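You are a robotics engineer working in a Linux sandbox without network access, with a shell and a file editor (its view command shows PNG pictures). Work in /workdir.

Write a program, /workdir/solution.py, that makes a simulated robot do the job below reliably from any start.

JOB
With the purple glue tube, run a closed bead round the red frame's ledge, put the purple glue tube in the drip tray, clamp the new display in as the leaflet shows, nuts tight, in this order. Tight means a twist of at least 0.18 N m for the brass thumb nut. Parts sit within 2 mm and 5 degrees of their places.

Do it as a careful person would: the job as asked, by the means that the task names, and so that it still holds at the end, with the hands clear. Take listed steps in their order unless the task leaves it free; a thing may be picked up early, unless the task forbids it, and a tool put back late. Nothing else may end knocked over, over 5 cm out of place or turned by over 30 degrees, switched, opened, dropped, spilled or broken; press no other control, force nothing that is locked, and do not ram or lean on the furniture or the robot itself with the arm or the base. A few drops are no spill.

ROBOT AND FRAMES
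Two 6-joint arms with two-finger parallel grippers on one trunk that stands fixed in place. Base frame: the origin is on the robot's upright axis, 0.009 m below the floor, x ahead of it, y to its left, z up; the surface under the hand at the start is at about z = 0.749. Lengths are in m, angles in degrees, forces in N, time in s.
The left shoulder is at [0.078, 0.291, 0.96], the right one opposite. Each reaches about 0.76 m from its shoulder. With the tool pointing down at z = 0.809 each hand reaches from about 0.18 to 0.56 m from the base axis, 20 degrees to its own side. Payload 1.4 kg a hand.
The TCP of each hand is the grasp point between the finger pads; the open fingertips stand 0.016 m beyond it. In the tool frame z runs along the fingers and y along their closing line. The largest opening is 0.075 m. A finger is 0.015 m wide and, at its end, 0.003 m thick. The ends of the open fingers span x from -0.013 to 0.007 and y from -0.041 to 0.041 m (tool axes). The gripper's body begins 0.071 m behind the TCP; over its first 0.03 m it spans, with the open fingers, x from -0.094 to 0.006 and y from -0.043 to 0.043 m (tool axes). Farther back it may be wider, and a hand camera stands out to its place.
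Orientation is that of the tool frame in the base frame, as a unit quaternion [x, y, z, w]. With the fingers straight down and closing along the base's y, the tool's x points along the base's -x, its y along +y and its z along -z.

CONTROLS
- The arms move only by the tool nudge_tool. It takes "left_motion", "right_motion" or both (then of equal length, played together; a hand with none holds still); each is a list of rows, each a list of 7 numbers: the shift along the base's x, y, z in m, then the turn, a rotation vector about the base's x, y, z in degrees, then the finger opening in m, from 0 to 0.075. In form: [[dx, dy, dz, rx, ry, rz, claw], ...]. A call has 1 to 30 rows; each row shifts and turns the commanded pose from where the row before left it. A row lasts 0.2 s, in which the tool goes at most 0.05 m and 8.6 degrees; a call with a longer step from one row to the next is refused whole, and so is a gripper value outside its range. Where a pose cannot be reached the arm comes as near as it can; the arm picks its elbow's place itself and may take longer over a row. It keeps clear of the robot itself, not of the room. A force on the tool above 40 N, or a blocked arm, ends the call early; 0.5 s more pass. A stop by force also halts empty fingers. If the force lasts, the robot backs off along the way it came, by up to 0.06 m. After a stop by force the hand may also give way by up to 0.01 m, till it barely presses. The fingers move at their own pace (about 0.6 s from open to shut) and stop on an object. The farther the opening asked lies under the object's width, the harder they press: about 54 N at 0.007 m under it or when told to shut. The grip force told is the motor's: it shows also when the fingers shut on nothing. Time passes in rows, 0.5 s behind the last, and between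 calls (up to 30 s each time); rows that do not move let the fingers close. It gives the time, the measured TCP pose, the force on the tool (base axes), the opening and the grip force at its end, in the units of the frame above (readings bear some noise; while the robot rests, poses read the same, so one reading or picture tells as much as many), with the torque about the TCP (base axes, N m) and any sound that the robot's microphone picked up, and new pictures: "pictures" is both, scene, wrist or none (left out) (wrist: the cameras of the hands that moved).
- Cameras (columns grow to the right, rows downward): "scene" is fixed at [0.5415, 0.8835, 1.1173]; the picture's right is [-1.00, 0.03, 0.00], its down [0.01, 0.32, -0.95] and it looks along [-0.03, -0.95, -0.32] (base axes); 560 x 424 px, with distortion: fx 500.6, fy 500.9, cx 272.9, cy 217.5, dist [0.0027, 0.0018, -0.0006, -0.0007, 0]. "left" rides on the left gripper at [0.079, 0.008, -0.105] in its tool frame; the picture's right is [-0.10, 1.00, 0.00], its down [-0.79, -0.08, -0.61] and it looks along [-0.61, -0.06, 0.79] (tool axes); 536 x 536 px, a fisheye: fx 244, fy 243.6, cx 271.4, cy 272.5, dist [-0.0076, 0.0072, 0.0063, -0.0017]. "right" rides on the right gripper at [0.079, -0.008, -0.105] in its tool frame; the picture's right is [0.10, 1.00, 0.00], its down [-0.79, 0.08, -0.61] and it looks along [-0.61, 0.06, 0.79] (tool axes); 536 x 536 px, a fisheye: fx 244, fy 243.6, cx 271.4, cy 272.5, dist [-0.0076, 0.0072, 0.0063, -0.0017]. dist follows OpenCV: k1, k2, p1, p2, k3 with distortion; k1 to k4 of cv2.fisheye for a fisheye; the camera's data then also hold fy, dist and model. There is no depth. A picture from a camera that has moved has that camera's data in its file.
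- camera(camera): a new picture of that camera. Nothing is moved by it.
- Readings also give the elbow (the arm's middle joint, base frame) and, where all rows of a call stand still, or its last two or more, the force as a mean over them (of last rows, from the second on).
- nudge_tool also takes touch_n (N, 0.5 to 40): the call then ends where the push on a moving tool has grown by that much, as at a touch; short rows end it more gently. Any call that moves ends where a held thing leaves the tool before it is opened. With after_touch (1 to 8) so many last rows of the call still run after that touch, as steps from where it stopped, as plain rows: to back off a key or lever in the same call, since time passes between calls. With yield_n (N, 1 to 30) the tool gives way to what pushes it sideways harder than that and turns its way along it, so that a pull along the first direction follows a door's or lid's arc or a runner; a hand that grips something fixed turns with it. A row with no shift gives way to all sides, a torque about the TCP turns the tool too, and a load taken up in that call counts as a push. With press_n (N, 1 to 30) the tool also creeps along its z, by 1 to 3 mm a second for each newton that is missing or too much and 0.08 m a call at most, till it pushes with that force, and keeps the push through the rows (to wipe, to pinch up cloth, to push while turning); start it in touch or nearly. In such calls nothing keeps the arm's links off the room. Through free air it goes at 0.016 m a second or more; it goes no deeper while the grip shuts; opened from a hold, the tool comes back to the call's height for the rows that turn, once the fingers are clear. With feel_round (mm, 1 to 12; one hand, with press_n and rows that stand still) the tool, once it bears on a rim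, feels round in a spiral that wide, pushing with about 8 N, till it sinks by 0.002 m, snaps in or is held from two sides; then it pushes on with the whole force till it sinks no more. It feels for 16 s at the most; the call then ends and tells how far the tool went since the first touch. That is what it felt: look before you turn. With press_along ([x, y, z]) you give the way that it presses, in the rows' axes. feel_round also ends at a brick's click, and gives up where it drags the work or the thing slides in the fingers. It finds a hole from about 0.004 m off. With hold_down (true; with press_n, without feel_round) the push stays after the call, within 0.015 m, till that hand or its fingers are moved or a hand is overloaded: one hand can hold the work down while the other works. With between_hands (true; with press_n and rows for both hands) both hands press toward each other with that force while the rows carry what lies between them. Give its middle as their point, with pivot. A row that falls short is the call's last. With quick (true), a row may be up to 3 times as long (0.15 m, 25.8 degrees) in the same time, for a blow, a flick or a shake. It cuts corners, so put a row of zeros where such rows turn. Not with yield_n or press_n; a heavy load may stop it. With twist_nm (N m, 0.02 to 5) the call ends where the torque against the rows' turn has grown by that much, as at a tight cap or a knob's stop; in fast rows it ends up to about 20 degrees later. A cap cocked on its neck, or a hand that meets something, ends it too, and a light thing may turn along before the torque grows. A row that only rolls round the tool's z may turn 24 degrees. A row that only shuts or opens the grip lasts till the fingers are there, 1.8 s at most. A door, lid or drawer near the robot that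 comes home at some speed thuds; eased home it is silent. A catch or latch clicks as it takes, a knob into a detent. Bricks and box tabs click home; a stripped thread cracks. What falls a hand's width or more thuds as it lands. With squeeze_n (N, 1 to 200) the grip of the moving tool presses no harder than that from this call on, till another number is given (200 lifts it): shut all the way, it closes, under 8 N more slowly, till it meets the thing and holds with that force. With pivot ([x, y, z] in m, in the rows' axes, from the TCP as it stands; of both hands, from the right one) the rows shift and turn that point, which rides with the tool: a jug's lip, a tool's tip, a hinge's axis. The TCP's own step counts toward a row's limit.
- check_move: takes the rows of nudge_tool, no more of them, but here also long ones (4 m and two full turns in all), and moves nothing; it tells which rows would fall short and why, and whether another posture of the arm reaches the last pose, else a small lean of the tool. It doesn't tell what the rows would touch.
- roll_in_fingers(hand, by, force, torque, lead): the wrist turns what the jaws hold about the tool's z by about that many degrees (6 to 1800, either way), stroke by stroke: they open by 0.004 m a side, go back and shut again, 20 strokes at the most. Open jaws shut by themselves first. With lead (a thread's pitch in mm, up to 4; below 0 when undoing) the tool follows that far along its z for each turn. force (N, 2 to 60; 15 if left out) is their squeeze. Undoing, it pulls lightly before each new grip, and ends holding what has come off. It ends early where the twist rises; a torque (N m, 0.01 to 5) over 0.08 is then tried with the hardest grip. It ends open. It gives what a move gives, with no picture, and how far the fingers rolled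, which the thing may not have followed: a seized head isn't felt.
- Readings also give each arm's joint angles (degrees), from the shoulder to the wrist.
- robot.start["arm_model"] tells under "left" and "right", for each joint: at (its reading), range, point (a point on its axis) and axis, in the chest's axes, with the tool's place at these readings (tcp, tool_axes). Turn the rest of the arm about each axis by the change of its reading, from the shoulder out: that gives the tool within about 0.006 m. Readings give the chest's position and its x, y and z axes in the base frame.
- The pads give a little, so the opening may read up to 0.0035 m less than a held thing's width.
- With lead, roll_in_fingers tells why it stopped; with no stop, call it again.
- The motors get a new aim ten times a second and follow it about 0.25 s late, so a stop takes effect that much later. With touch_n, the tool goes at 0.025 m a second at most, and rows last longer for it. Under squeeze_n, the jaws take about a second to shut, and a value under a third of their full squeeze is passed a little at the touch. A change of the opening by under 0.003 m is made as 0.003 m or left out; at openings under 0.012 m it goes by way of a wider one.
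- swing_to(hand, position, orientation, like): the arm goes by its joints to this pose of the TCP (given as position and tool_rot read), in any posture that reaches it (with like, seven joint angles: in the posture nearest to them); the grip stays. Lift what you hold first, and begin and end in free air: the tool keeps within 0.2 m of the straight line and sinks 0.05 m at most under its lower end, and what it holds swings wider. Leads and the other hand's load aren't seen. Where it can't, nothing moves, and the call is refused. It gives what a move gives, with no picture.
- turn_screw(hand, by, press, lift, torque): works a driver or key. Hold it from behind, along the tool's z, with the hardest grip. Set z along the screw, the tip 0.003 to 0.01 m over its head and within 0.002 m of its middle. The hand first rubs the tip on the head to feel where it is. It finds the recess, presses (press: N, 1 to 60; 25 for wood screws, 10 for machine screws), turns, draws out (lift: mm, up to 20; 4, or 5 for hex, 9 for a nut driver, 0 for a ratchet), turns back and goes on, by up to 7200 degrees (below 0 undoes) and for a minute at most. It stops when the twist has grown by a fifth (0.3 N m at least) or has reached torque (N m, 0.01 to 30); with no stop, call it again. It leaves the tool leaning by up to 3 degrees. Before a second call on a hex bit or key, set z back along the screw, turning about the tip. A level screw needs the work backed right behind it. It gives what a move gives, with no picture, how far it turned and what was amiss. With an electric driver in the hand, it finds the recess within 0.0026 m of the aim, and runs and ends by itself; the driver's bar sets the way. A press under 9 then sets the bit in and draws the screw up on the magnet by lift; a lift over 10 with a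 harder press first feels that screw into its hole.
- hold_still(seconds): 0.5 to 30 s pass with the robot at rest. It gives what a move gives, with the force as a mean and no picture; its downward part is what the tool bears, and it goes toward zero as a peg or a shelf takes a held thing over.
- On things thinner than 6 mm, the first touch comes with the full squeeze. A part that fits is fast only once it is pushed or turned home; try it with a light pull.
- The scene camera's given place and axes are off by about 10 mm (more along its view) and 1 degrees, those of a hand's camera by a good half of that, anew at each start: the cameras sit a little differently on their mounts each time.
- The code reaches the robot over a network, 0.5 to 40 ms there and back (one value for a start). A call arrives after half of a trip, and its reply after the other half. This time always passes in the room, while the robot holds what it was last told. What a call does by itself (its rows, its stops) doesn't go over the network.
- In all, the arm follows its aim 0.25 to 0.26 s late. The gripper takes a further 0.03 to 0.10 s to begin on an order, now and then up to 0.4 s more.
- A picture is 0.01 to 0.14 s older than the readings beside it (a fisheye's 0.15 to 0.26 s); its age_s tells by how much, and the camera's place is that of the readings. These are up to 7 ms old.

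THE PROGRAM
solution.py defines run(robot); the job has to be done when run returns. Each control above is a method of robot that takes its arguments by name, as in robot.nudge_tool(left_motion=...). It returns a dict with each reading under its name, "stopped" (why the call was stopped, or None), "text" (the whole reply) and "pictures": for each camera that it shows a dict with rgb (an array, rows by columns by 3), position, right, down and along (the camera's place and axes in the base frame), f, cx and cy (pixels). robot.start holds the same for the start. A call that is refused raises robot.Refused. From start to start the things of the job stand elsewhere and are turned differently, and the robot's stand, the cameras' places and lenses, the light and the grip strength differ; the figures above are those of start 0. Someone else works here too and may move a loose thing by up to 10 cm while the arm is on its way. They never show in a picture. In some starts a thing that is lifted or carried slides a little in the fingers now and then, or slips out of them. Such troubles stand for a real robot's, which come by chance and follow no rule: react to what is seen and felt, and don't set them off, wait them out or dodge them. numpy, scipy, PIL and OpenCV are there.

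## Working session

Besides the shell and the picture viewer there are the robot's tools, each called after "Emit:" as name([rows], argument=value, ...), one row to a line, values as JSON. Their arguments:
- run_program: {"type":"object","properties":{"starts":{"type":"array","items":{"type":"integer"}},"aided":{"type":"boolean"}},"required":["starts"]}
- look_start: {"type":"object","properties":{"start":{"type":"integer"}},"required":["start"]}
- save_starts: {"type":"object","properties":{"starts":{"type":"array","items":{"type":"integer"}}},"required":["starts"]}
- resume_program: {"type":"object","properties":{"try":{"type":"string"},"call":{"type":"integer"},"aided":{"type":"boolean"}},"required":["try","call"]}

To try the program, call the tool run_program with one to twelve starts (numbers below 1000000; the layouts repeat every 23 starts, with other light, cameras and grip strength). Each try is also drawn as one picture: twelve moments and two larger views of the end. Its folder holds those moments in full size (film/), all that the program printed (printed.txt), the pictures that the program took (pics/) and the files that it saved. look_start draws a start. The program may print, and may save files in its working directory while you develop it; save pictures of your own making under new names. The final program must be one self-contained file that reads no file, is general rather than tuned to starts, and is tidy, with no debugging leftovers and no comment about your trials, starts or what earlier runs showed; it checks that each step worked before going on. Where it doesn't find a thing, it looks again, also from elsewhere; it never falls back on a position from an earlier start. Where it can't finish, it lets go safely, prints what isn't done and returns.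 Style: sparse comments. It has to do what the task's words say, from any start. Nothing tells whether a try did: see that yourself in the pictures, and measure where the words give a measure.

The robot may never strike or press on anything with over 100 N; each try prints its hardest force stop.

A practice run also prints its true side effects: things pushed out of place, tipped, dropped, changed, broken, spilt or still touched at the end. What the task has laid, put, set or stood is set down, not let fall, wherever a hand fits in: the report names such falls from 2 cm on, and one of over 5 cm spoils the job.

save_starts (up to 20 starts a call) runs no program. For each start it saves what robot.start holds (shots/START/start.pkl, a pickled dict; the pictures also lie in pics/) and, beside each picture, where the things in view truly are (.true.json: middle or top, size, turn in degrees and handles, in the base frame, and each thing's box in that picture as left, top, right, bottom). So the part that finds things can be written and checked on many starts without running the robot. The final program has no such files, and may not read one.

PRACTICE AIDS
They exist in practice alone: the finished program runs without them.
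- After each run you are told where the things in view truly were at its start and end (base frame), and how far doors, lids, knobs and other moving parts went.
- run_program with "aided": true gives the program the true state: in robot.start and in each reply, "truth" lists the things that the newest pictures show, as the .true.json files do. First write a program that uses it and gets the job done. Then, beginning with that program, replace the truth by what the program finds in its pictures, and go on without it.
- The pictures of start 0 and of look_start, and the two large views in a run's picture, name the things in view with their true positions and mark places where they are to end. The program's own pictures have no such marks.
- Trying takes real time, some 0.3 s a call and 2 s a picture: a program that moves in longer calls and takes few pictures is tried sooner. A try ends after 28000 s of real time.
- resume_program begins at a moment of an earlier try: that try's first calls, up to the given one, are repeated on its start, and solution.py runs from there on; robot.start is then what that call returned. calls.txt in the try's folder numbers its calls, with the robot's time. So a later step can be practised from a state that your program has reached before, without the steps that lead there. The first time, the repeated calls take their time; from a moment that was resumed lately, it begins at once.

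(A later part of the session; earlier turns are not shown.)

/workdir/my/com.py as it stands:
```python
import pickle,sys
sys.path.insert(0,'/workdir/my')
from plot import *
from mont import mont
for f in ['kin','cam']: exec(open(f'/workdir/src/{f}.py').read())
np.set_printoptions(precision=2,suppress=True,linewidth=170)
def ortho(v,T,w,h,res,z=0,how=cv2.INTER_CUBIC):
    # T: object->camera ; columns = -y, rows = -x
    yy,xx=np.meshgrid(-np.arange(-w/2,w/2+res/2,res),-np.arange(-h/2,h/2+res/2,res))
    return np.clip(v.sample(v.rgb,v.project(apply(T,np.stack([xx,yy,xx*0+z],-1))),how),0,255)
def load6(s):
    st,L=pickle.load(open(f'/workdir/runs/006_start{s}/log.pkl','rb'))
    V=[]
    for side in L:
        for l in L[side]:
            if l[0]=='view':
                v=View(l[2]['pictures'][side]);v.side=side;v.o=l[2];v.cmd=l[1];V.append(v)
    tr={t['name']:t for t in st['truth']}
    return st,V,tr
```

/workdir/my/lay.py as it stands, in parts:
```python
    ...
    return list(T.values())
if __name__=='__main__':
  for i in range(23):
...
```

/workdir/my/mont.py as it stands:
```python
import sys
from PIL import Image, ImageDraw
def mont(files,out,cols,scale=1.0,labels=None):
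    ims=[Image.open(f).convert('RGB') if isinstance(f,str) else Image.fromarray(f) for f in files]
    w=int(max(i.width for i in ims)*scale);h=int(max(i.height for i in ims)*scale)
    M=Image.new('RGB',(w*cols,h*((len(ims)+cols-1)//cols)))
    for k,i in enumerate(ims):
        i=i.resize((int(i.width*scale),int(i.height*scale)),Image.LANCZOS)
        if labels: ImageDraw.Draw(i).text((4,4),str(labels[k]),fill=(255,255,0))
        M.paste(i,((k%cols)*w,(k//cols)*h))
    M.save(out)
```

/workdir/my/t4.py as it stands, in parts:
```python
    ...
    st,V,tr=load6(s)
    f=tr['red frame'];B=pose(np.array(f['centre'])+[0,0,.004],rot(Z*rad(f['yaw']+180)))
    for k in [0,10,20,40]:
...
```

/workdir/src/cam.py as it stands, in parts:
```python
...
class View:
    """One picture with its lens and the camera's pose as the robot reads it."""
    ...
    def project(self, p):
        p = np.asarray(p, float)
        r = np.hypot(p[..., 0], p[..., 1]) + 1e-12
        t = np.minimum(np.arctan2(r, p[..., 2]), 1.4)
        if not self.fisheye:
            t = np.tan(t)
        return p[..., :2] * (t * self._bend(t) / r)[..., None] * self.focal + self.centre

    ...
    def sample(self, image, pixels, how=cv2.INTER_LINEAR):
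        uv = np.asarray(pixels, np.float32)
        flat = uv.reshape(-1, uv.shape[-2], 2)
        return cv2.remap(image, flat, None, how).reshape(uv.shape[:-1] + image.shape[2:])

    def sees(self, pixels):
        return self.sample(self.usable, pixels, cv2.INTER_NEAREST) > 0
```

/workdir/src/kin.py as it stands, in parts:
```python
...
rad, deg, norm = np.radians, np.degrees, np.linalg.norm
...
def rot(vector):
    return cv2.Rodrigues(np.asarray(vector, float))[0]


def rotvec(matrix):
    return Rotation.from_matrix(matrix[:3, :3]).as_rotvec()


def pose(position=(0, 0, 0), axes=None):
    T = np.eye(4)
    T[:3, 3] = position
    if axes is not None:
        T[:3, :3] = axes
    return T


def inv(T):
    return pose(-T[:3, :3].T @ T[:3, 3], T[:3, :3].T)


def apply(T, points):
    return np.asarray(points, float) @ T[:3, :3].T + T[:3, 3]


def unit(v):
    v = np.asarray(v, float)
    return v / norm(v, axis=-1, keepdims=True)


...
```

View /workdir/my/m0.png

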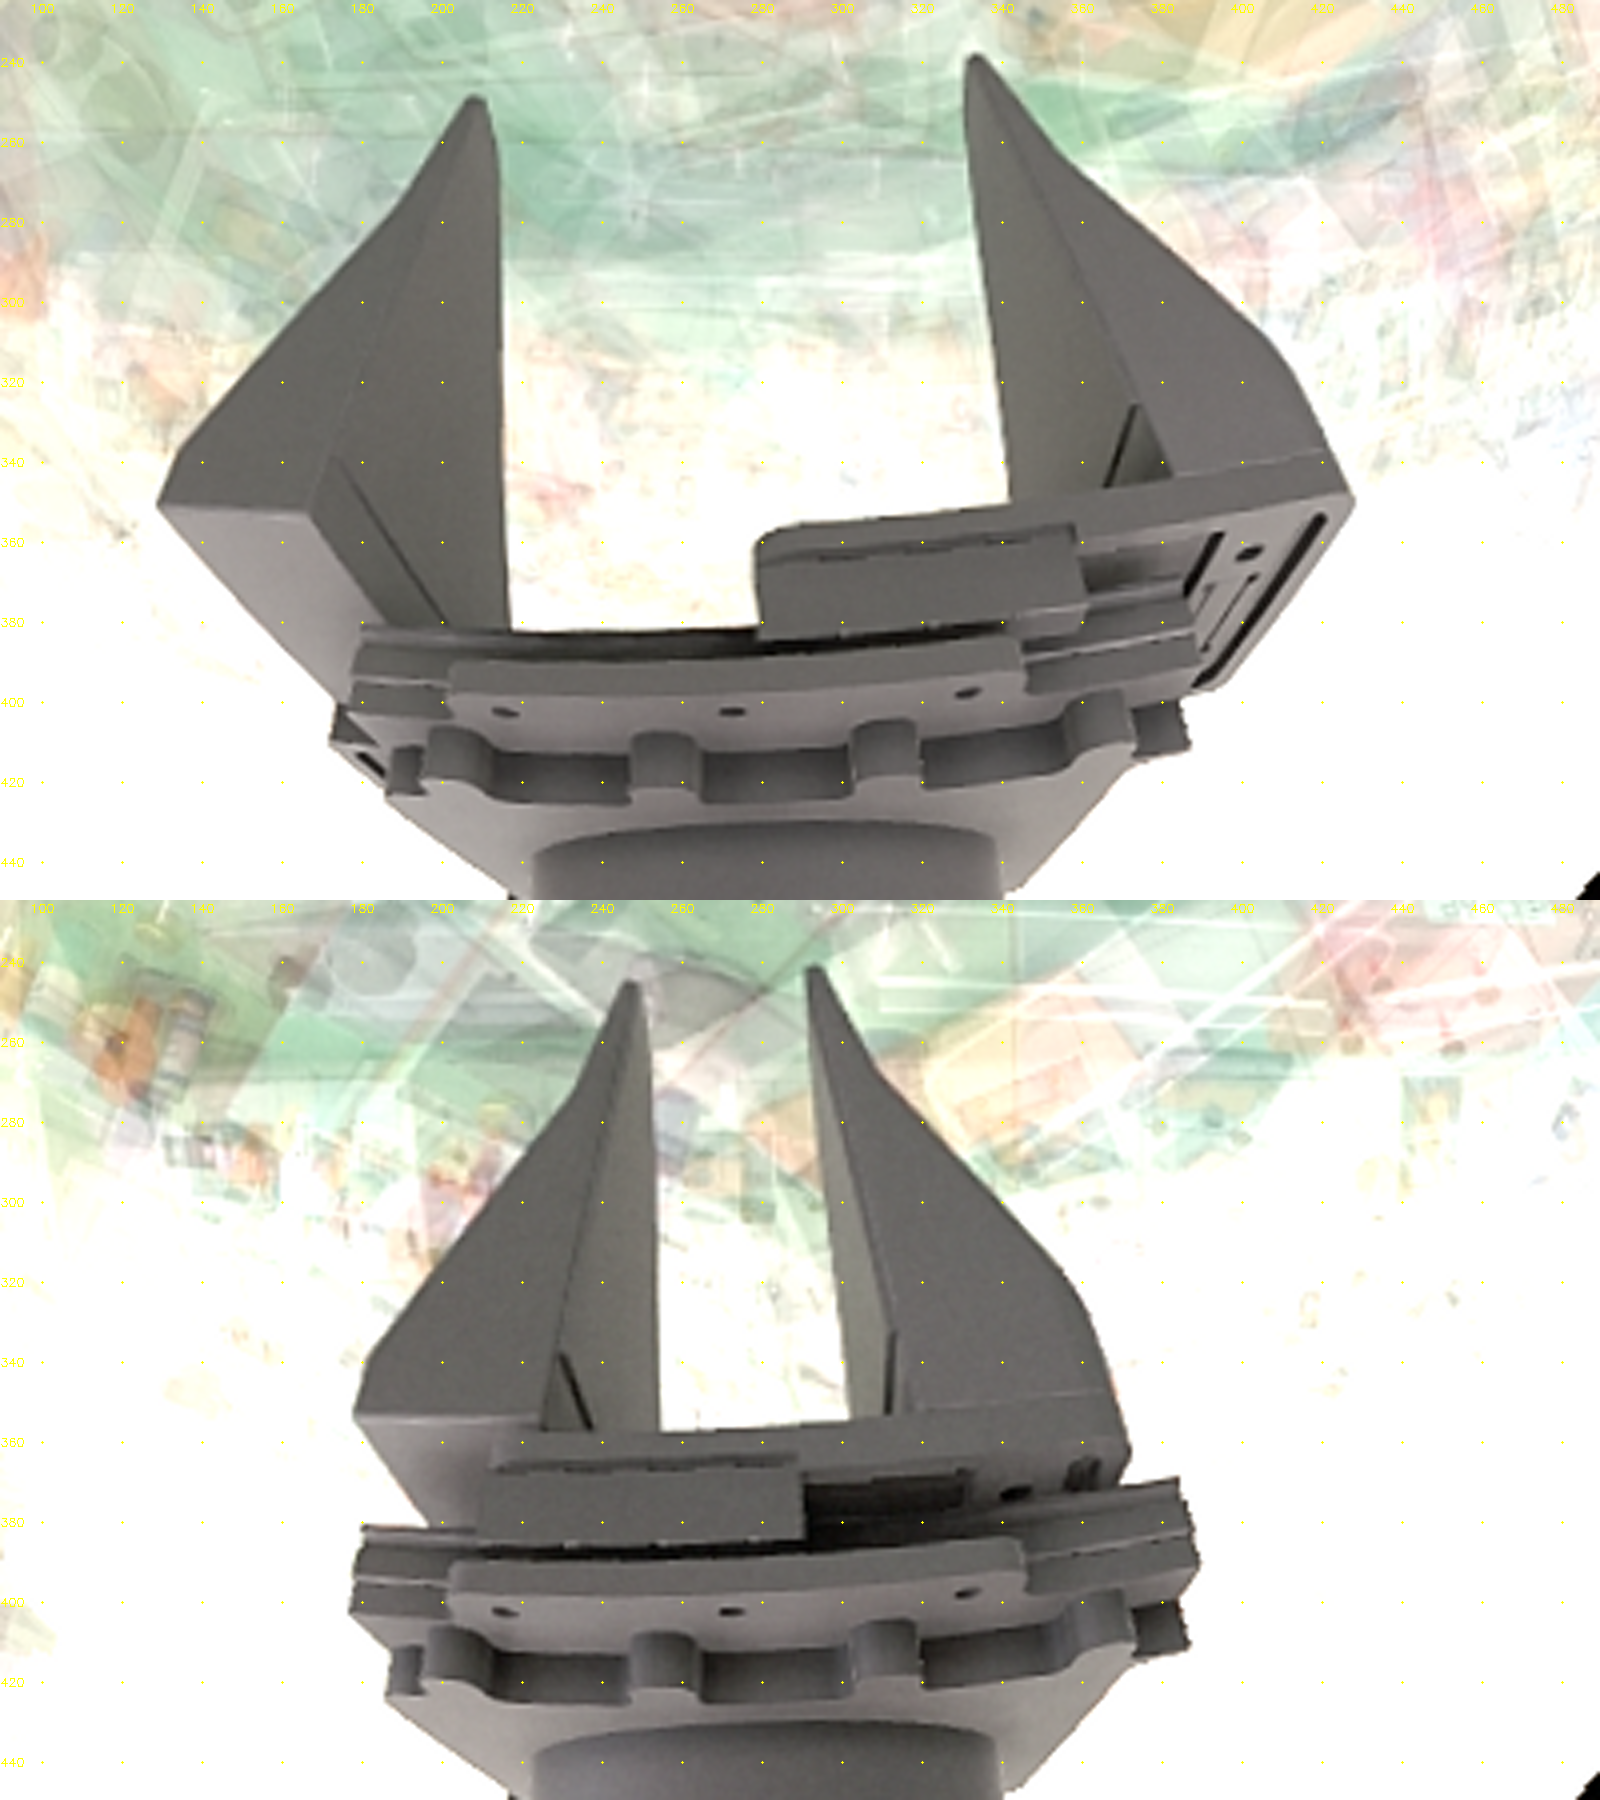

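```bash
cd /workdir && cat > src/fit.py <<'E'


# ------------------------------------------------------------ edge fitting

LIGHT = np.array([0.33, 0.34, 0.33])
GREEN = np.array([-0.6, 1.0, -0.4])
RED = np.array([1.0, -0.6, -0.4])
WARM = np.array([1.0, 0.0, -1.0])
STEP, RIDGE, EITHER = range(3)
EDGE = np.dtype([("at", float, 3), ("along", float, 3), ("out", float, 3),
                 ("tint", float, 3), ("kind", int), ("drop", float)])


def strand(points, out, tint, kind=STEP, drop=0.0, spacing=0.002):
    """Edge samples along a polyline; tint is the colour that grows toward out.

    Where the wall under the edge faces the camera, the outline lies lower by drop."""
    rows = []
    points = np.asarray(points, float)
    for a, b in zip(points[:-1], points[1:]):
        count = max(1, round(norm(b - a) / spacing))
        along = unit(b - a)
        side = np.cross(along, Z) if out is None else out
        rows += [(a + (b - a) * (k + 0.5) / count, along, side, tint, kind, drop) for k in range(count)]
    return np.array(rows, EDGE)


def loop(points, tint, **style):
    return strand([*points, points[0]], None, tint, **style)


def rounded(half_x, half_y, z=0.0, radius=0.0, centre=(0, 0)):
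    points = []
    for k, (sx, sy) in enumerate([(1, 1), (-1, 1), (-1, -1), (1, -1)]):
        for a in (k + np.linspace(0, 1, 5 if radius else 1)) * np.pi / 2:
            points.append([centre[0] + sx * (half_x - radius) + radius * math.cos(a),
                           centre[1] + sy * (half_y - radius) + radius * math.sin(a), z])
    return np.array(points)


def circle(radius, z=0.0, centre=(0, 0), count=32):
    a = np.arange(count) * 2 * np.pi / count
    return np.c_[centre[0] + radius * np.cos(a), centre[1] + radius * np.sin(a), np.full(count, z)]


class Match:
    """Where the edges of a model at pose T (in the camera's frame) show in a picture."""

    def __init__(self, view, T, edges, reach, least=1.2):
        eye = inv(T)[:3, 3]
        if callable(edges):
            edges = edges(eye)
        facing = ((eye - edges["at"]) * edges["out"]).sum(1) > 0
        points = edges["at"] - np.outer(edges["drop"] * facing, Z)
        uv = view.project(apply(T, points))
        along = unit(view.project(apply(T, points + 1e-4 * edges["along"])) - uv + 1e-12)
        normal = along[:, ::-1] * [1, -1]
        outward = view.project(apply(T, points + 1e-4 * edges["out"])) - uv
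        normal *= np.where((normal * outward).sum(1) < 0, -1, 1)[:, None]
        offsets = np.arange(-reach - 3, reach + 3.1, 0.5)
        scan = uv[:, None] + normal[:, None] * offsets[:, None]
        colour = sum(view.sample(view.rgb, scan + k * along[:, None]) for k in (-1.2, 0, 1.2)) / 3
        profile = (colour * edges["tint"][:, None]).sum(2)
        slope = 2 * ndimage.gaussian_filter1d(profile, 1.6, order=1, mode="nearest")
        crest = -4 * ndimage.gaussian_filter1d(profile - profile.mean(1, keepdims=True), 2.4, order=2, mode="nearest")
        response = np.choose(edges["kind"][:, None], [slope, crest, abs(slope)])
        before, middle, after = response[:, :-2], response[:, 1:-1], response[:, 2:]
        peak = (middle >= before) & (middle > after) & (middle > least) & (abs(offsets[1:-1]) <= reach)
        peak &= view.sees(scan[:, 1:-1])
        score = np.where(peak, np.sqrt(abs(middle)) * np.exp(-0.5 * (offsets[1:-1] / reach) ** 2), 0)
        pick = np.arange(len(edges)), score.argmax(1)
        shift = 0.25 * (before[pick] - after[pick]) / np.minimum(before[pick] - 2 * middle[pick] + after[pick], -1e-6)
        self.view = view
        self.visible = view.sees(uv)
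        self.found = self.visible & (score[pick] > 0)
        self.points, self.normal = points[self.found], normal[self.found]
        self.pixels = (uv + normal * (offsets[1:-1][pick[1]] + shift)[:, None])[self.found]
        self.weight = np.minimum(1, middle[pick][self.found] / (3 * least))

    def errors(self, T):
        return ((self.view.project(apply(T, self.points)) - self.pixels) * self.normal).sum(1)


class Fit:
    """Pose of a model fitted to edges in one or more (view, camera pose) pairs.

    spread holds the prior's sigmas: three shifts (mm) and three turns (degrees) in the model's axes."""

    NOISE = 0.8

    def __init__(self, sights, edges, guess, spread, reaches=(6, 3, 2), prior=None):
        prior = guess if prior is None else prior
        scale = np.r_[np.array(spread[:3]) * 1e-3, rad(spread[3:])]
        offset = inv(prior) @ guess
        x = np.r_[offset[:3, 3], rotvec(offset)] / scale
        eyes = [inv(camera) for _, camera in sights]

        def placed(x):
            return prior @ pose(x[:3] * scale[:3], rot(x[3:] * scale[3:]))

        def errors(x):
            T = placed(x)
            return np.concatenate([m.errors(eye @ T) for m, eye in zip(self.matches, eyes)])

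        for reach in reaches:
            self.matches = [Match(view, eye @ placed(x), edges, reach) for (view, _), eye in zip(sights, eyes)]
            trust = np.concatenate([m.weight for m in self.matches]) / self.NOISE ** 2
            for width in (1.0, 0.5, 0.3, 0.2):
                e = errors(x)
                J = np.stack([(errors(x + 1e-3 * d) - e) / 1e-3 for d in np.eye(6)], 1)
                w = trust / (1 + (e / (width * reach + 0.2)) ** 2) ** 2
                H = J.T @ (J * w[:, None]) + np.eye(6)
                x = x - np.linalg.solve(H, J.T @ (w * e) + x)
        e = errors(x)
        self.pose = placed(x)
        self.sigma = np.sqrt(np.diag(np.linalg.inv(H))) * scale
        self.count = int((abs(e) < 0.9).sum())
        self.support = self.count / max(1, sum(m.visible.sum() for m in self.matches))
E
sed -i "s/\['kin','cam'\]/['kin','cam','fit']/" my/com.py
cat >> my/com.py <<'E'
def draw(v,T,edges=None,m=None,s=3,box=None,gain=1.0,flip=True,pts=None):
    if edges is not None and m is None: m=Match(v,T,edges,2)
    if callable(edges): edges=edges(inv(T)[:3,3])
    uv=np.zeros((0,2))
    if edges is not None:
        eye=inv(T)[:3,3];facing=((eye-edges['at'])*edges['out']).sum(1)>0
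        uv=v.project(apply(T,edges['at']-np.outer(edges['drop']*facing,Z)))
    uv2=v.project(apply(T,pts)) if pts is not None else np.zeros((0,2))
    if box is None: box=(0,0,v.rgb.shape[1],v.rgb.shape[0])
    elif np.isscalar(box):
        a=np.r_[uv,uv2];c=(a.min(0)+a.max(0))/2;x0,y0=np.clip(c-box/2,0,np.array(v.rgb.shape[1::-1])-box).astype(int);box=(x0,y0,x0+box,y0+box)
    x0,y0,x1,y1=box
    im=v.rgb*gain
    im=im+(v.usable==0)[...,None]*np.array([0,0,25],np.float32)
    im=cv2.resize(im[y0:y1,x0:x1],None,fx=s,fy=s,interpolation=cv2.INTER_CUBIC).clip(0,255).astype(np.uint8)
    def dot(p,c,r=1): cv2.circle(im,tuple(int(a) for a in ((p-[x0,y0]+.5)*s-.5)*16),int(r*13),c,-1,cv2.LINE_AA,4)
    good=np.zeros(len(uv),bool)
    if m is not None and len(m.found)==len(uv): good[m.found]=abs(m.errors(T))<.9
    for p,g in zip(uv,good): dot(p,(0,255,255) if g else (255,0,255))
    for p in uv2: dot(p,(255,255,0),1.5)
    return im[::-1,::-1].copy() if flip and v.fisheye else im
def nominal(side):
    s=1 if side=='left' else -1
    A=np.array([[-.0977*s,.9952,0],[-.7872,-.0772*s,-.612],[-.609,-.0598*s,.791]]).T
    return pose((.0795,.0078*s,-.105),rot(rotvec(A)))
E
cat > my/t7.py <<'E'
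exec(open('my/com.py').read())
st,V,tr=load6(17)
v=V[0];C=nominal('left')
def tri(a,b,sg):
    ra,rb=C[:3,:3]@v.ray(a),C[:3,:3]@v.ray(b)
    oa,ob=C[:3,3]-sg*Y*.0747/2,C[:3,3]-sg*Y*.0248/2
    t=np.linalg.lstsq(np.c_[ra,-rb],ob-oa,rcond=None)[0]
    return (oa+ra*t[0])*1000
for a,b in [((208.5,248.5),(247.5,245)),((189,277),(233,272)),((134,337),(181,340)),((129,350.5),(177.5,353)),((167,353),(224,354)),((213.5,266),(252.5,262)),((215,355),(254.3,353))]: print(tri(a,b,-1))
for a,b in [((333,238),(293,241)),((354,264),(310,268)),((408,310),(358,321)),((428,349),(372,362)),((330.5,250),(291.5,253)),((341.8,348),(301.8,353))]: print(tri(a,b,1))
E
python3 my/t7.py
```

```text
[ 4.56 -1.79 21.92]
[ 4.52 -7.11 -5.95]
[  3.65 -25.35 -46.75]
[  3.53 -25.03 -54.39]
[  2.45  -5.67 -53.81]
[-5.16  0.33 16.24]
[-44.73  -2.33 -23.28]
[ 3.52  1.18 23.71]
[-0.28  8.58  0.52]
[  1.21  24.46 -38.71]
[  1.55  24.81 -60.94]
[-4.9  -0.21 23.21]
[-46.97   1.5  -22.17]
```

```bash
cd /workdir && cat > my/t8.py <<'E'
exec(open('my/com.py').read())
from scipy.sparse import lil_matrix
outer=[(6,3,16),(5.5,5,4),(5,7.5,-8),(5,13,-21),(5,22,-42),(5,25,-51),(5,25,-61),(-30,25,-61)]
far=[(2,0,16),(-4,0,10),(-22,0,-8),(-40,0,-26)]
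G0=np.array([outer+far+[(-37,28,-100),(-37,28,-130)]]*2,float)
def model(G,o):
    E=[];W=[]
    for k,s in enumerate((-1,1)):
        P=G[k].copy();P[:12,1]+=o*500;P[:,1]*=s;P/=1000
        for i,j,out,n in [(i,i+1,s*Y,n) for i,n in enumerate([5,5,6,10,5,4,12])]+[(i,i+1,-s*Y,n) for i,n in [(8,3),(9,10),(10,10)]]+[(12,13,s*Y,10)]:
            t=(np.arange(n)+.5)/n
            E+=[(P[i]+(P[j]-P[i])*a,unit(P[j]-P[i]),out,LIGHT,STEP,0) for a in t]
    return np.array(E,EDGE)
groups=[]
for s in [17,21,1,16]:
    st,V,tr=load6(s)
    for side in ['left','right']:
        g=[]
        for op in [.075,.05,.025]:
            vs=[v for v in V if v.side==side and abs(v.o[side+'_opening']-op)<.004]
            vs[0].rgb=np.mean([v.rgb for v in vs],0);g.append((vs[0],np.mean([v.o[side+'_opening'] for v in vs])))
        groups.append((side,g))
    del V
for i in range(32):
    o=pickle.load(open(f'shots/{i}/start.pkl','rb'))
    for side in ['left','right']: groups.append((side,[(View(o['pictures'][side]),o[side+'_opening'])]))
G=G0.copy();Ts=[]
for side,g in groups:
    C=nominal(side);v,o=g[0];E=model(G,o);E['at']-=C[:3,3]
    best=max((Fit([(v,pose((0,0,0),C[:3,:3]))],E,pose(d),(6,6,6,.5,.5,.5),(20,10,5,3),prior=np.eye(4)) for d in [(0,0,0),(0,.008,0),(0,-.008,0)]),key=lambda f:f.count)
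    Ts.append(np.r_[best.pose[:3,3]*1000,deg(rotvec(best.pose))])
Ts=np.array(Ts)
def TT(side,x): 
    C=nominal(side);return pose((0,0,0),C[:3,:3].T)@pose(x[:3]/1000,rot(rad(x[3:])))@pose(-C[:3,3])
for it,reach in enumerate([6,4,3,2,2,2]):
    M=[[Match(v,TT(side,x),model(G,o),reach) for v,o in g] for (side,g),x in zip(groups,Ts)]
    ng=G.size
    base={}
    def pts(G,o):
        k=G.tobytes()
        if k not in base: a=model(G,0)['at'];base[k]=(a,model(G,1.)['at']-a)
        return base[k][0]+o*base[k][1]
    def res(G,x,i):
        side,g=groups[i];r=[]
        for (v,o),m in zip(g,M[i]):
            m.points=pts(G,o)[m.found];r.append(m.errors(TT(side,x))*m.weight/(.2 if len(g)>1 else .4))
        return np.concatenate(r)
    def pri(G):
        return np.r_[(G-G0).ravel()/4,(G-G0)[:,:,2].ravel()/1.5,(G[0]-G[1]).ravel()/1.5,(G[0]-G[1])[[0,1,8,9,10,11,12,13]].ravel()/.1,G[:,8:12,1].ravel()/.15,(G[:,12,:2]-G[:,13,:2]).ravel()/.1,(G[:,0,2]-16)/.01]
    for _ in range(2):
        N=ng+6*len(groups);H=np.zeros((N,N));b=np.zeros(N);ee=[]
        Gs=[G+.01*d.reshape(G.shape) for d in np.eye(ng)]
        for i in range(len(groups)):
            e=res(G,Ts[i],i);ee.append(e)
            J=np.array([(res(g,Ts[i],i)-e)/.01 for g in Gs]+[(res(G,Ts[i]+.001*d,i)-e)/.001 for d in np.eye(6)]).T
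            w=1/(1+(e/(reach*1.))**2)**2;ix=np.r_[:ng,ng+6*i:ng+6*i+6]
            H[np.ix_(ix,ix)]+=J.T@(J*w[:,None]);b[ix]+=J.T@(w*e)
            p=1/np.array([4,4,4,.5,.5,.5])**2;H[ix[-6:],ix[-6:]]+=p;b[ix[-6:]]+=p*Ts[i]
        e=pri(G);J=np.array([(pri(g)-e)/.01 for g in Gs]).T;H[:ng,:ng]+=J.T@J;b[:ng]+=J.T@e
        d=-np.linalg.solve(H,b);G=G+d[:ng].reshape(G.shape);Ts=Ts+d[ng:].reshape(-1,6)
    print(it,np.median(abs(np.concatenate(ee)))*.4)
print(np.c_[G[0],G[1]])
for k in (0,1): print('mean',Ts[8+k::2].mean(0),'std',Ts[8+k::2].std(0),'max',abs(Ts[8+k::2]).max(0))
for k,s in enumerate([17,21,1,16]): print(Ts[2*k],Ts[8+2*s]-Ts[2*k],Ts[9+2*s]-Ts[2*k+1])
pickle.dump((G,Ts),open('my/grip.pkl','wb'))
ims=[draw(groups[i][1][j][0],TT(groups[i][0],Ts[i]),model(G,groups[i][1][j][1]),s=2,box=(70,200,480,530),gain=1.8,pts=np.array([[6,39,16],[6,-39,16]])/1000) for i,j in [(0,0),(1,2),(20,0),(41,0)]]
mont(ims,'my/m0.png',2)
E
time python3 my/t8.py
```

```text
0 0.24399740953233012
1 0.17927468417053832
2 0.1551038740575841
3 0.13455111729151076
4 0.1253212510620587
5 0.1233205496758294
[[   6.22    2.34   16.      6.19    2.3    16.  ]
 [   6.22    4.31    5.85    6.26    4.29    5.84]
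 [   6.18    7.49  -12.13    6.18    7.5   -12.05]
 [   6.28   11.    -20.92    6.39   10.89  -20.82]
 [   6.04   22.53  -48.01    6.17   22.41  -47.81]
 [   9.42   21.77  -56.66    8.67   22.2   -55.06]
 [   7.21   24.    -63.06    4.17   24.85  -62.69]
 [ -30.32   25.06  -62.42  -30.27   24.67  -62.76]
 [  -1.31    0.14   16.12   -1.31    0.13   16.12]
 [  -6.46    0.04   12.96   -6.47   -0.01   12.97]
 [ -18.47    0.11   -0.53  -18.5     0.09   -0.51]
 [ -35.68    1.3   -19.58  -35.67    1.26  -19.59]
 [ -38.21   27.82 -100.    -38.2    27.9  -100.  ]
 [ -38.23   27.77 -129.96  -38.21   27.88 -129.96]]
mean [ 0.9  -0.63 -1.08  0.04  0.12  0.08] std [3.3  3.17 5.14 0.29 0.35 0.34] max [ 6.45  7.55 10.97  0.67  0.9   0.84]
mean [-0.36  0.19  1.13  0.24 -0.01  0.05] std [4.94 3.61 5.46 0.35 0.35 0.37] max [10.94  8.05 12.94  1.09  1.05  0.9 ]
[-2.95  0.97  7.27  0.46  0.45  0.37] [ 0.65 -2.44 -5.14 -0.55  0.45 -1.19] [ 0.14 -0.   -0.05 -0.01 -0.    0.  ]
[ 4.99 -2.23 -0.04  0.71 -0.58  0.25] [-0.09 -0.23 -0.2  -0.04  0.13 -0.09] [0.06 0.42 0.02 0.01 0.01 0.18]
[ 2.   -0.17 -3.48 -0.56 -0.37 -0.03] [ 0.06  0.23 -0.07 -0.    0.02  0.11] [ 0.13  0.13 -0.    0.01 -0.04  0.05]
[-2.63 -1.43  4.76  0.05 -0.09 -0.02] [ 0.04  0.1   0.06 -0.   -0.01  0.06] [-0.01  0.05  0.07  0.   -0.01  0.01]
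real	0m17.647s
user	0m28.143s
sys	0m0.420s
```

View /workdir/my/m0.png

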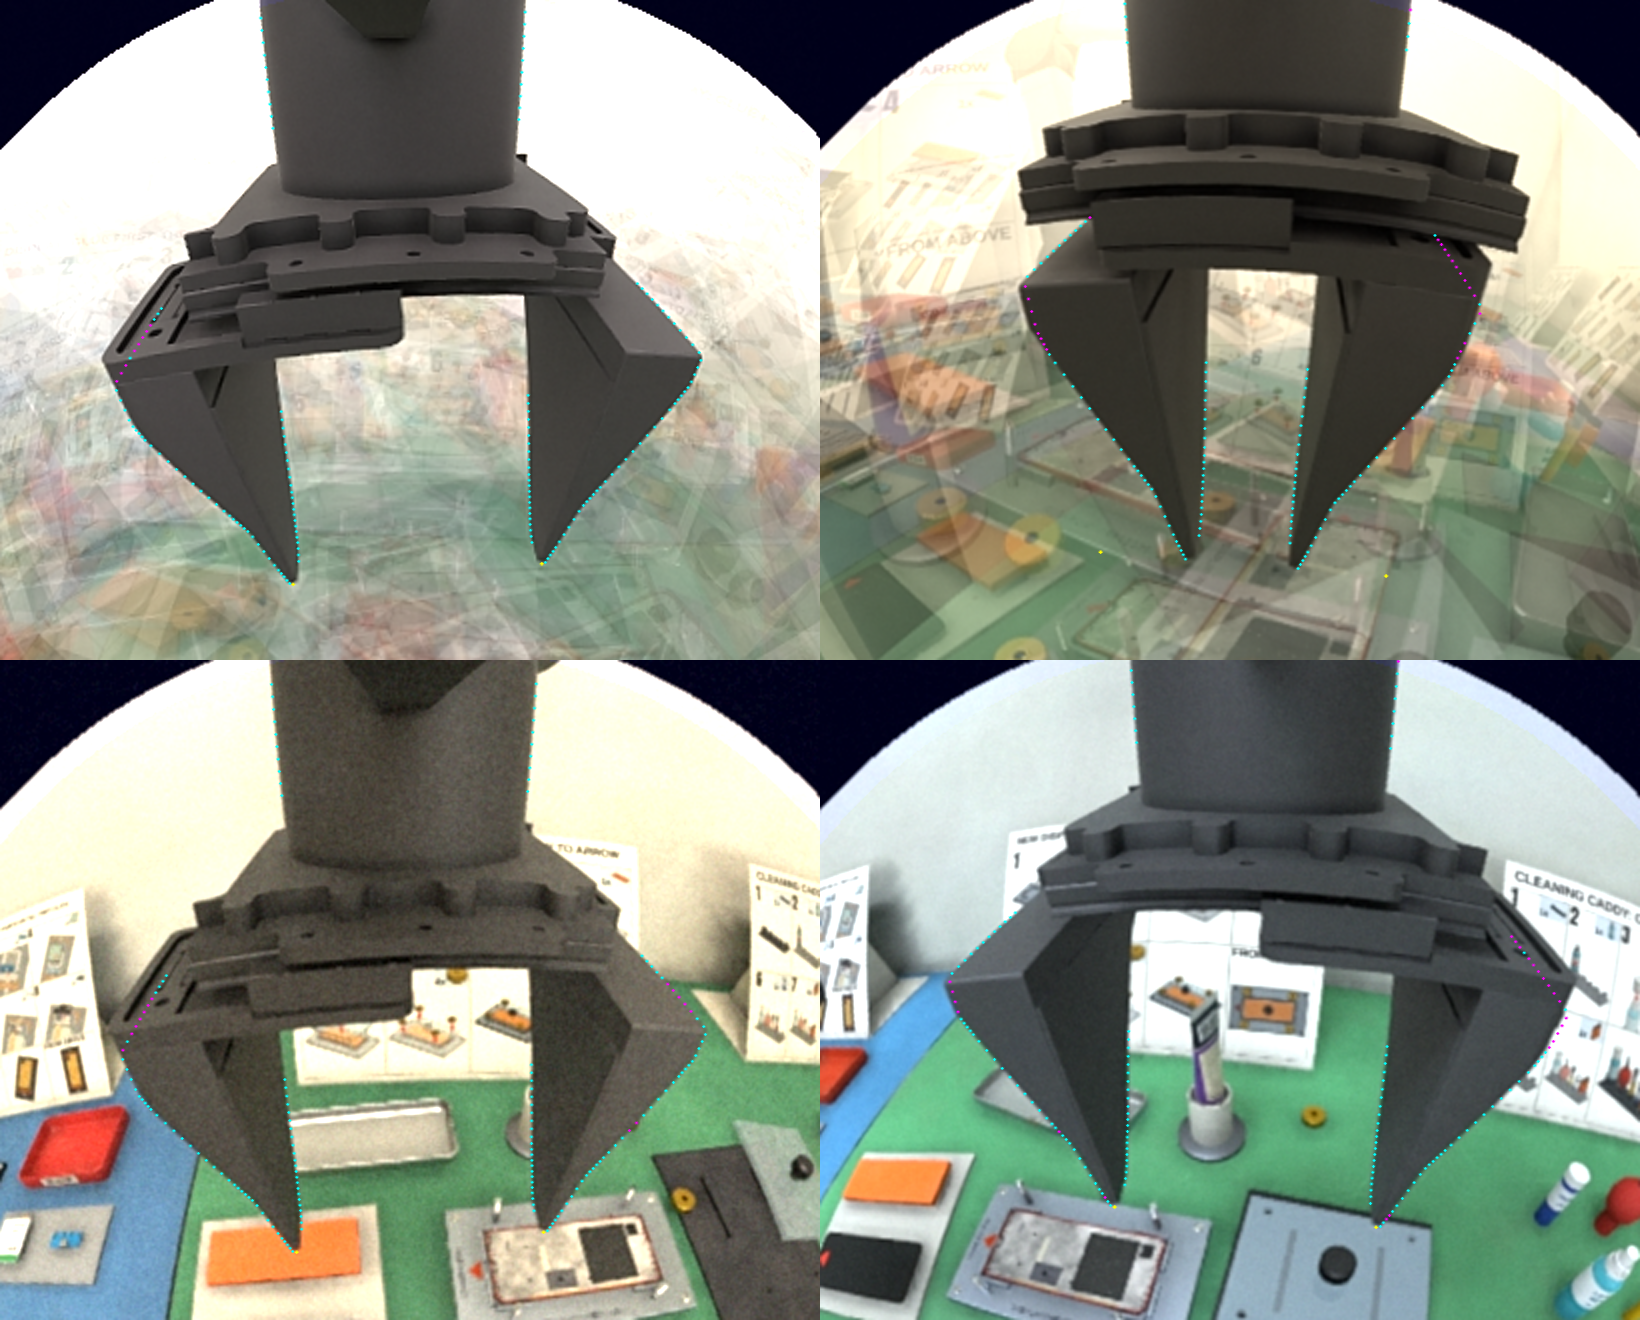

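```bash
cd /workdir && python3 - <<'E'
s=open('my/t8.py').read()
a=s.index('outer=');b=s.index('groups=[]')
s=s[:a]+'''outer=[(6.2,2.3,16),(6.2,4.3,6),(6.2,7.5,-12),(6.2,11,-21),(6.2,22.5,-48),(6.2,24,-53),(6.2,24.5,-63),(-25,24.5,-63)]
far=[(-1.3,0,16),(-6.4,0,13),(-18.5,0,-0.5),(-37,0,-19)]
G0=np.array([outer+far+[(-38,28,-100),(-38,28,-125),(6.2,-2,-63),(6.2,-28,-63)]]*2,float)
G0[1,6:8,2]=-68
G0[0,14:]=[(-5,-10,-73),(-5,-35,-73)]
def model(G,o,side):
    E=[];W=[]
    for k,s in enumerate((-1,1) if side=='left' else (1,-1)):
        P=G[k].copy();P[:12,1]+=o*500;P[14:,1]+=o*500 if k else 37.5;P[:,1]*=s;P/=1000
        for i,j,out,n in [(i,i+1,s*Y,n) for i,n in enumerate([6,8,5,12,3,4,10])]+[(i,i+1,-s*Y,n) for i,n in [(8,3),(9,10),(10,10)]]+[(12,13,s*Y,10),(14,15,Z,10)]:
            t=(np.arange(n)+.5)/n
            E+=[(P[i]+(P[j]-P[i])*a,unit(P[j]-P[i]),out,LIGHT,STEP,0) for a in t]
    return np.array(E,EDGE)
'''+s[b:]
s=s.replace('model(G,o);','model(G,o,side);').replace('model(G,o),reach','model(G,o,side),reach').replace('def pts(G,o)','def pts(G,o,side)').replace('k=G.tobytes()','k=G.tobytes(),side').replace("model(G,0)","model(G,0,side)").replace("model(G,1.)","model(G,1.,side)").replace('pts(G,o)[','pts(G,o,side)[').replace('model(G,groups[i][1][j][1])','model(G,groups[i][1][j][1],groups[i][0])')
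s=s.replace('(G[0]-G[1]).ravel()/1.5,','(G[:,:7,0]-6.2).ravel()/.1,(G[:,14,::2]-G[:,15,::2]).ravel()/.05,').replace('[[0,1,8','[[0,1,2,3,4,8').replace('G[:,8:12,1].ravel()/.15','G[:,8:11,1].ravel()/.1')
s=s.replace('(20,0),(41,0)','(42,0),(41,0)').replace("'my/m0.png',2)","'my/m0.png',2,scale=.7)")
open('my/t8.py','w').write(s)
E
time python3 my/t8.py
```

```text
0 0.21238199647279166
1 0.15564887251532528
2 0.12446034484650159
3 0.11212834286835882
4 0.11140145779104127
5 0.11117437918697587
[[   6.12    1.3    16.      6.16    1.38   16.  ]
 [   6.24    2.89   13.07    6.25    2.92   13.05]
 [   6.22    7.55  -12.49    6.27    7.5   -12.53]
 [   6.38   10.73  -20.54    6.46   10.65  -20.58]
 [   6.42   22.38  -48.27    6.45   22.29  -48.31]
 [   6.25   25.24  -54.63    5.82   23.76  -52.71]
 [   6.32   25.19  -62.67    5.4    24.15  -70.58]
 [ -24.23   24.56  -63.12  -25.4    26.18  -69.29]
 [   0.27    0.08   14.76    0.27    0.08   14.78]
 [  -5.35    0.1    14.39   -5.35    0.14   14.41]
 [ -17.54    0.06    0.26  -17.44    0.06    0.17]
 [ -35.35    1.3   -19.18  -35.3     1.33  -19.23]
 [ -35.52   27.28 -100.04  -35.58   27.34 -100.04]
 [ -35.51   27.32 -124.97  -35.57   27.28 -124.97]
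 [  -0.35  -11.63  -73.36    7.12   -1.81  -64.88]
 [  -0.35  -33.14  -73.38    7.12  -27.15  -64.88]]
mean [ 0.53 -0.14 -0.86  0.19  0.28  0.21] std [3.33 2.94 5.32 0.31 0.32 0.31] max [ 6.18  7.29 10.8   0.83  0.84  1.08]
mean [-0.76  0.14  1.59  0.12  0.12  0.08] std [4.89 3.29 5.54 0.32 0.34 0.36] max [10.56  7.34 13.28  1.04  0.73  0.85]
[-3.32  1.39  7.41  0.58  0.62  0.49] [ 0.1  -0.18 -0.16 -0.01  0.04 -0.08] [ 0.17 -0.11  0.01 -0.05 -0.03 -0.04]
[ 4.51 -1.71 -0.09  0.86 -0.32  0.39] [ 0.16 -0.17 -0.02 -0.03 -0.04 -0.08] [ 0.08  0.38 -0.01  0.01 -0.    0.17]
[ 1.56  0.2  -3.48 -0.43 -0.14  0.06] [ 0.08  0.17 -0.06 -0.    0.01  0.08] [ 0.13 -0.02 -0.   -0.01 -0.05 -0.01]
[-2.99 -0.98  4.97  0.2   0.06  0.1 ] [ 0.05  0.04 -0.01 -0.01  0.    0.02] [-0.05  0.1  -0.01 -0.01  0.04  0.04]
real	0m23.044s
user	0m36.166s
sys	0m0.375s
```

View /workdir/my/m0.png

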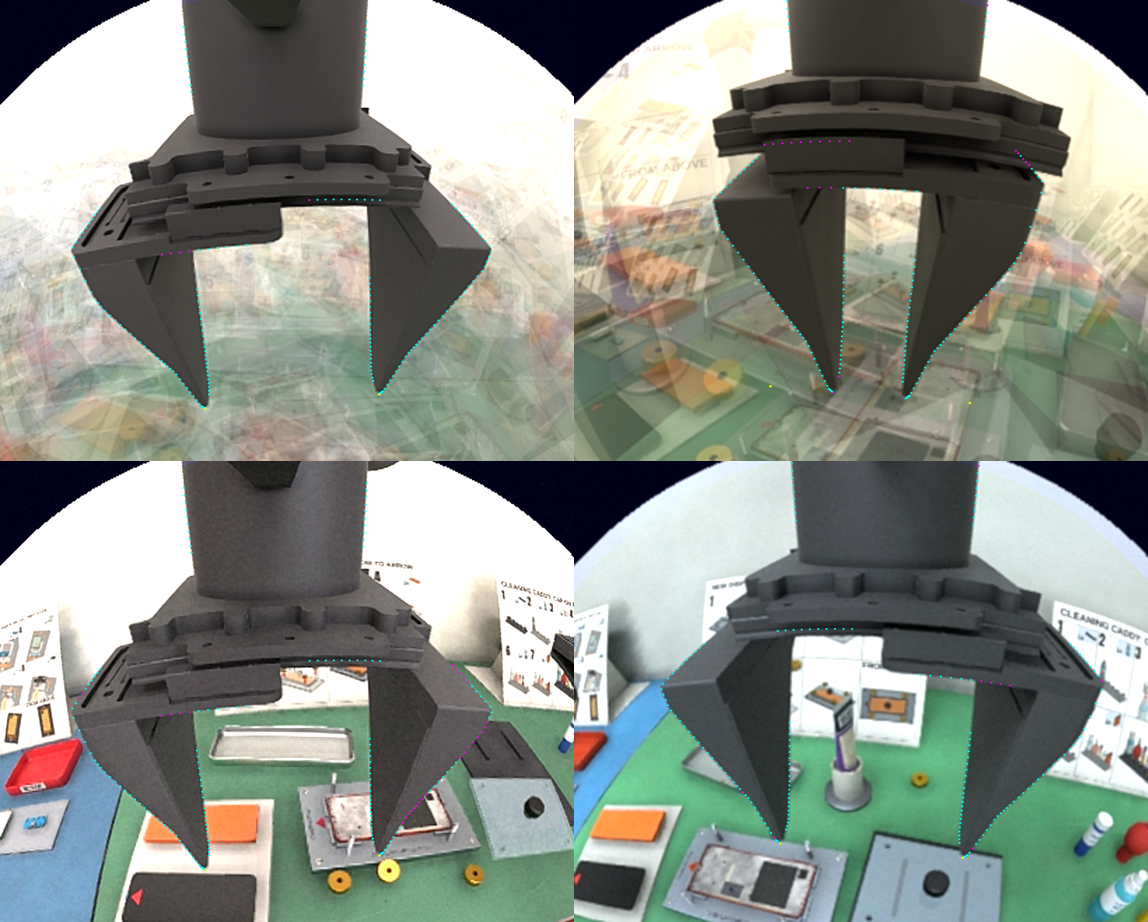

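```bash
cd /workdir && cat > src/grip.py <<'E'


# ------------------------------------------------------------- the gripper

MM = 1e-3
OPEN = 0.075
FINGER_BACK = np.array([[6.2, 1.3, 16], [6.2, 2.9, 13.05], [6.25, 7.5, -12.5], [6.4, 10.7, -20.55], [6.45, 22.35, -48.3]]) * MM
FINGER_PAD = np.array([[-5.35, 0.1, 14.4], [-17.5, 0.05, 0.2], [-35.3, 1.3, -19.2]]) * MM
PLAIN_ROOT = np.array([[6.25, 25.25, -54.6], [6.3, 25.2, -62.7], [-24.2, 24.55, -63.1]]) * MM
RACK_ROOT = np.array([[5.8, 23.75, -52.7], [5.4, 24.15, -70.6], [-25.4, 26.2, -69.3]]) * MM
RACK = np.array([[7.1, -10, -64.9], [7.1, -27, -64.9]]) * MM
MOTOR = np.array([[-35.55, 27.3, -100], [-35.55, 27.3, -125]]) * MM


def gripper_edges(side, opening):
    rack = 1 if side == "left" else -1
    parts = [strand((RACK + Y * opening / 2) * [1, rack, 1], Z, LIGHT)]
    for s in (1, -1):
        root = RACK_ROOT if s == rack else PLAIN_ROOT
        for line, out in ((FINGER_BACK, Y), (root, Y), (FINGER_PAD, -Y)):
            parts.append(strand((line + Y * opening / 2) * [1, s, 1], s * out, LIGHT))
        parts.append(strand(MOTOR * [1, s, 1], s * Y, LIGHT))
    return np.concatenate(parts)


def box(xs, ys, zs):
    return np.array([[x, y, z] for x in xs for y in ys for z in zs], float)


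def gripper_solids(opening):
    solids = [box((-0.085, 0.004), (-0.042, 0.042), (-0.072, -0.088)),
              box((-0.07, -0.012), (-0.04, 0.04), (-0.085, -0.098)),
              np.r_[circle(0.03, -0.09, (-0.044, 0), 8), circle(0.03, -0.22, (-0.044, 0), 8)]]
    tip = np.r_[FINGER_BACK[:3], FINGER_PAD[:2], [[0.006, 0, 0.016], [0.006, 0, -0.013]]]
    root = np.r_[FINGER_BACK[2:], FINGER_PAD[1:], box((-0.085, 0.006), (0.003, 0.025), (-0.055, -0.07))]
    for s in (1, -1):
        solids += [(part + Y * opening / 2) * [1, s, 1] for part in (tip, root)]
    return solids + [box((0, 0.007), (-0.04, 0.04), (-0.065, -0.075))]


def hide(view, T, solids, margin=2):
    """Rule out the pixels that convex solids at pose T (in the camera's frame) cover."""
    for solid in solids:
        points = apply(T, ((solid[:, None] + solid) / 2).reshape(-1, 3))
        points = points[points[:, 2] > 0]
        if len(points) > 2:
            hull = cv2.convexHull(np.round(view.project(points)).astype(np.int32))
            cv2.fillConvexPoly(view.usable, hull, 0)
            cv2.polylines(view.usable, [hull], True, 0, 2 * margin)


def find_mount(view, side, tool, opening):
    """The hand camera's true pose in the tool frame, from the outline of the fingers."""
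    told = inv(tool) @ view.read
    edges = gripper_edges(side, opening)
    edges["at"] -= told[:3, 3]
    sight = [(view, pose(axes=told[:3, :3]))]
    shifts = [np.zeros(3), *(0.008 * np.eye(3)), *(-0.008 * np.eye(3))]
    best = max((Fit(sight, edges, pose(shift), (5, 5, 6, 0.4, 0.4, 0.4), (16, 8, 4, 2), np.eye(4)) for shift in shifts),
               key=lambda fit: fit.count)
    return pose(told[:3, 3]) @ inv(best.pose) @ sight[0][1], best.support
E
sed -i "s/\['kin','cam','fit'\]/['kin','cam','fit','grip']/" my/com.py
cat >> my/com.py <<'E'
def toolpose(o,side): return pose(o[side+'_position'],Rotation.from_quat(o[side+'_tool_rot']).as_matrix())
def mounts(st): return {s:find_mount(View(st['pictures'][s]),s,toolpose(st,s),st[s+'_opening'])[0] for s in['left','right']}
def balance(v):
    c=np.median(v.rgb[455:490,255:290].reshape(-1,3),0);c=v.rgb[455:490,255:290].reshape(-1,3).mean(0)
    v.rgb=v.rgb*(c.mean()/c).astype(np.float32);return c
E
cat > my/t9.py <<'E'
exec(open('my/com.py').read())
N=dict(bx=65,by=110,bh=11,fx=0,fy=0,fa=0,rx=35,ry=77.5,rz=8,rr=7,tz=7,k0=-28.5,k1=27.5,k2=-54,k3=-8,s0=14,s1=26.5,s2=-67,s3=-57,g0=-28.5,g1=-10,g2=5,g3=32.5,a0=88,a1=99,a2=9.5)
K=list(N);g0=np.array(list(N.values()),float)
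def ln(P,ns,tint,kind=STEP,drop=0):
    return np.concatenate([strand([a,b],None,tint,kind,drop,spacing=norm(np.subtract(a,b))/n) for a,b,n in zip(P,np.roll(P,-1,0),ns) if n])
def model(g):
    p=dict(zip(K,g/1000))
    rect=lambda k:np.array([[p[k+'1'],p[k+'3'],p['tz']],[p[k+'0'],p[k+'3'],p['tz']],[p[k+'0'],p[k+'2'],p['tz']],[p[k+'1'],p[k+'2'],p['tz']]])
    fr=np.concatenate([ln(rounded(p['rx'],p['ry'],p['rz'],p['rr']),[1,1,1,1,16,1,1,1,1,40]*2,RED,RIDGE),ln(rect('k'),[22,18]*2,LIGHT),ln(rect('s'),[0,4,5,4],LIGHT),ln(rect('g'),[7,0,7,10],LIGHT)])
    fr['at']=apply(pose((p['fx'],p['fy'],0),rot(Z*p['fa']*10)),fr['at'])
    return np.concatenate([ln(rounded(p['bx'],p['by']),[40,60]*2,GREEN,drop=p['bh']),fr,ln(np.array([[p['a2'],p['a0'],0],[0,p['a1'],0],[-p['a2'],p['a0'],0]]),[5,5,0],-RED)])
if __name__=='__main__':
  D=[];E=model(g0)
  for s in [17,21,1,16]:
    st,V,tr=load6(s);H=mounts(st)
    f=tr['red frame'];B=pose(np.array(f['centre'])-[0,0,.004],rot(Z*rad(f['yaw']+180)))
    for k,v in enumerate(V):
        balance(v);hide(v,inv(H[v.side]),gripper_solids(v.o[v.side+'_opening']))
        v.tool=toolpose(v.o,v.side);v.H=H[v.side];v.B=B;v.s=s;v.k=k
        C=v.tool@v.H
        best=max((Fit([(v,C)],E,B@pose(d),(20,20,20,5,5,5),(16,8,4,2),B) for d in [(0,0,0),(0,.015,0),(0,-.015,0),(.012,0,0),(-.012,0,0)]),key=lambda f:f.count)
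        v.o.pop('pictures');v.rgb=v.rgb.astype(np.float32)
        if best.support>.6 and best.count>200 and norm((inv(C)@B)[:3,3])<.3: D.append([v,inv(C)@best.pose])
    print(s,len(D))
  pickle.dump([(v.__dict__,T) for v,T in D],open('/tmp/D.pkl','wb'))
E
cat > my/t10.py <<'E'
__name__='x'
exec(open('my/t9.py').read())
D=[]
for d,T in pickle.load(open('/tmp/D.pkl','rb')):
    v=View.__new__(View);v.__dict__=d;D.append([v,T])
g=g0.copy();ng=len(g)
for it,reach in enumerate([4,3,2,2,2]):
    E=model(g);Es=[model(g+.01*d) for d in np.eye(ng)]
    H=np.diag([1e6 if k in('ry',) else .1 for k in K]);b=H@(g-g0);ee=[]
    for d in D:
        v,T=d
        f=Fit([(v,np.eye(4))],E,T,(50,50,50,20,20,20),(reach,));d[1]=T=f.pose;m=f.matches[0]
        e=m.errors(T);ee.append(e)
        Jp=np.array([(m.errors(T@pose(x[:3]*1e-5,rot(x[3:]*1e-4)))-e) for x in np.eye(6)]).T
        fac=((inv(T)[:3,3]-E['at'])*E['out']).sum(1)>0
        p0=m.points.copy();Jg=[]
        for E2 in Es:
            m.points=p0+(E2['at']-E['at']-np.outer((E2['drop']-E['drop'])*fac,Z))[m.found];Jg.append((m.errors(T)-e)/.01)
        Jg=np.array(Jg).T
        w=np.sqrt(m.weight/(1+(e/(reach*.4))**2)**2)[:,None]
        Jp*=w;Jg*=w;e=e*w[:,0]
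        Q=np.linalg.qr(Jp)[0];Jg-=Q@(Q.T@Jg)
        H+=Jg.T@Jg;b+=Jg.T@e
    g=g-np.linalg.solve(H,b)
    print(it,np.median(abs(np.concatenate(ee))))
print({k:round(float(x),2) for k,x in zip(K,g)})
pickle.dump([(v.__dict__,T) for v,T in D],open('/tmp/D.pkl','wb'))
mont([draw(D[i][0],D[i][1],model(g),box=270,s=3,gain=1.3) for i in [0,20,50,130]],'my/m0.png',2)
E
time python3 my/t9.py && time python3 my/t10.py
```

```text
17 31
21 61
1 92
16 129
0 0.3861493548935418
1 0.14969902684316239
2 0.13030187376399702
3 0.12667834830582003
4 0.12819126616638862
{'bx': 65.6, 'by': 111.24, 'bh': 2.25, 'fx': 0.02, 'fy': -0.04, 'fa': 0.06, 'rx': 34.9, 'ry': 77.5, 'rz': 7.0, 'rr': 7.92, 'tz': 6.1, 'k0': -28.69, 'k1': 28.63, 'k2': -56.55, 'k3': -9.11, 's0': 14.06, 's1': 27.38, 's2': -69.82, 's3': -57.02, 'g0': -28.33, 'g1': -10.53, 'g2': 3.55, 'g3': 31.29, 'a0': 87.45, 'a1': 97.6, 'a2': 8.65}
real	0m17.814s
user	0m16.652s
sys	0m1.363s
Traceback (most recent call last):
  File "/workdir/my/t10.py", line 28, in <module>
    mont([draw(D[i][0],D[i][1],model(g),box=270,s=3,gain=1.3) for i in [0,20,50,130]],'my/m0.png',2)
               ~^^^
IndexError: list index out of range

real	0m4.527s
user	0m4.185s
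sys	0m0.512s
```

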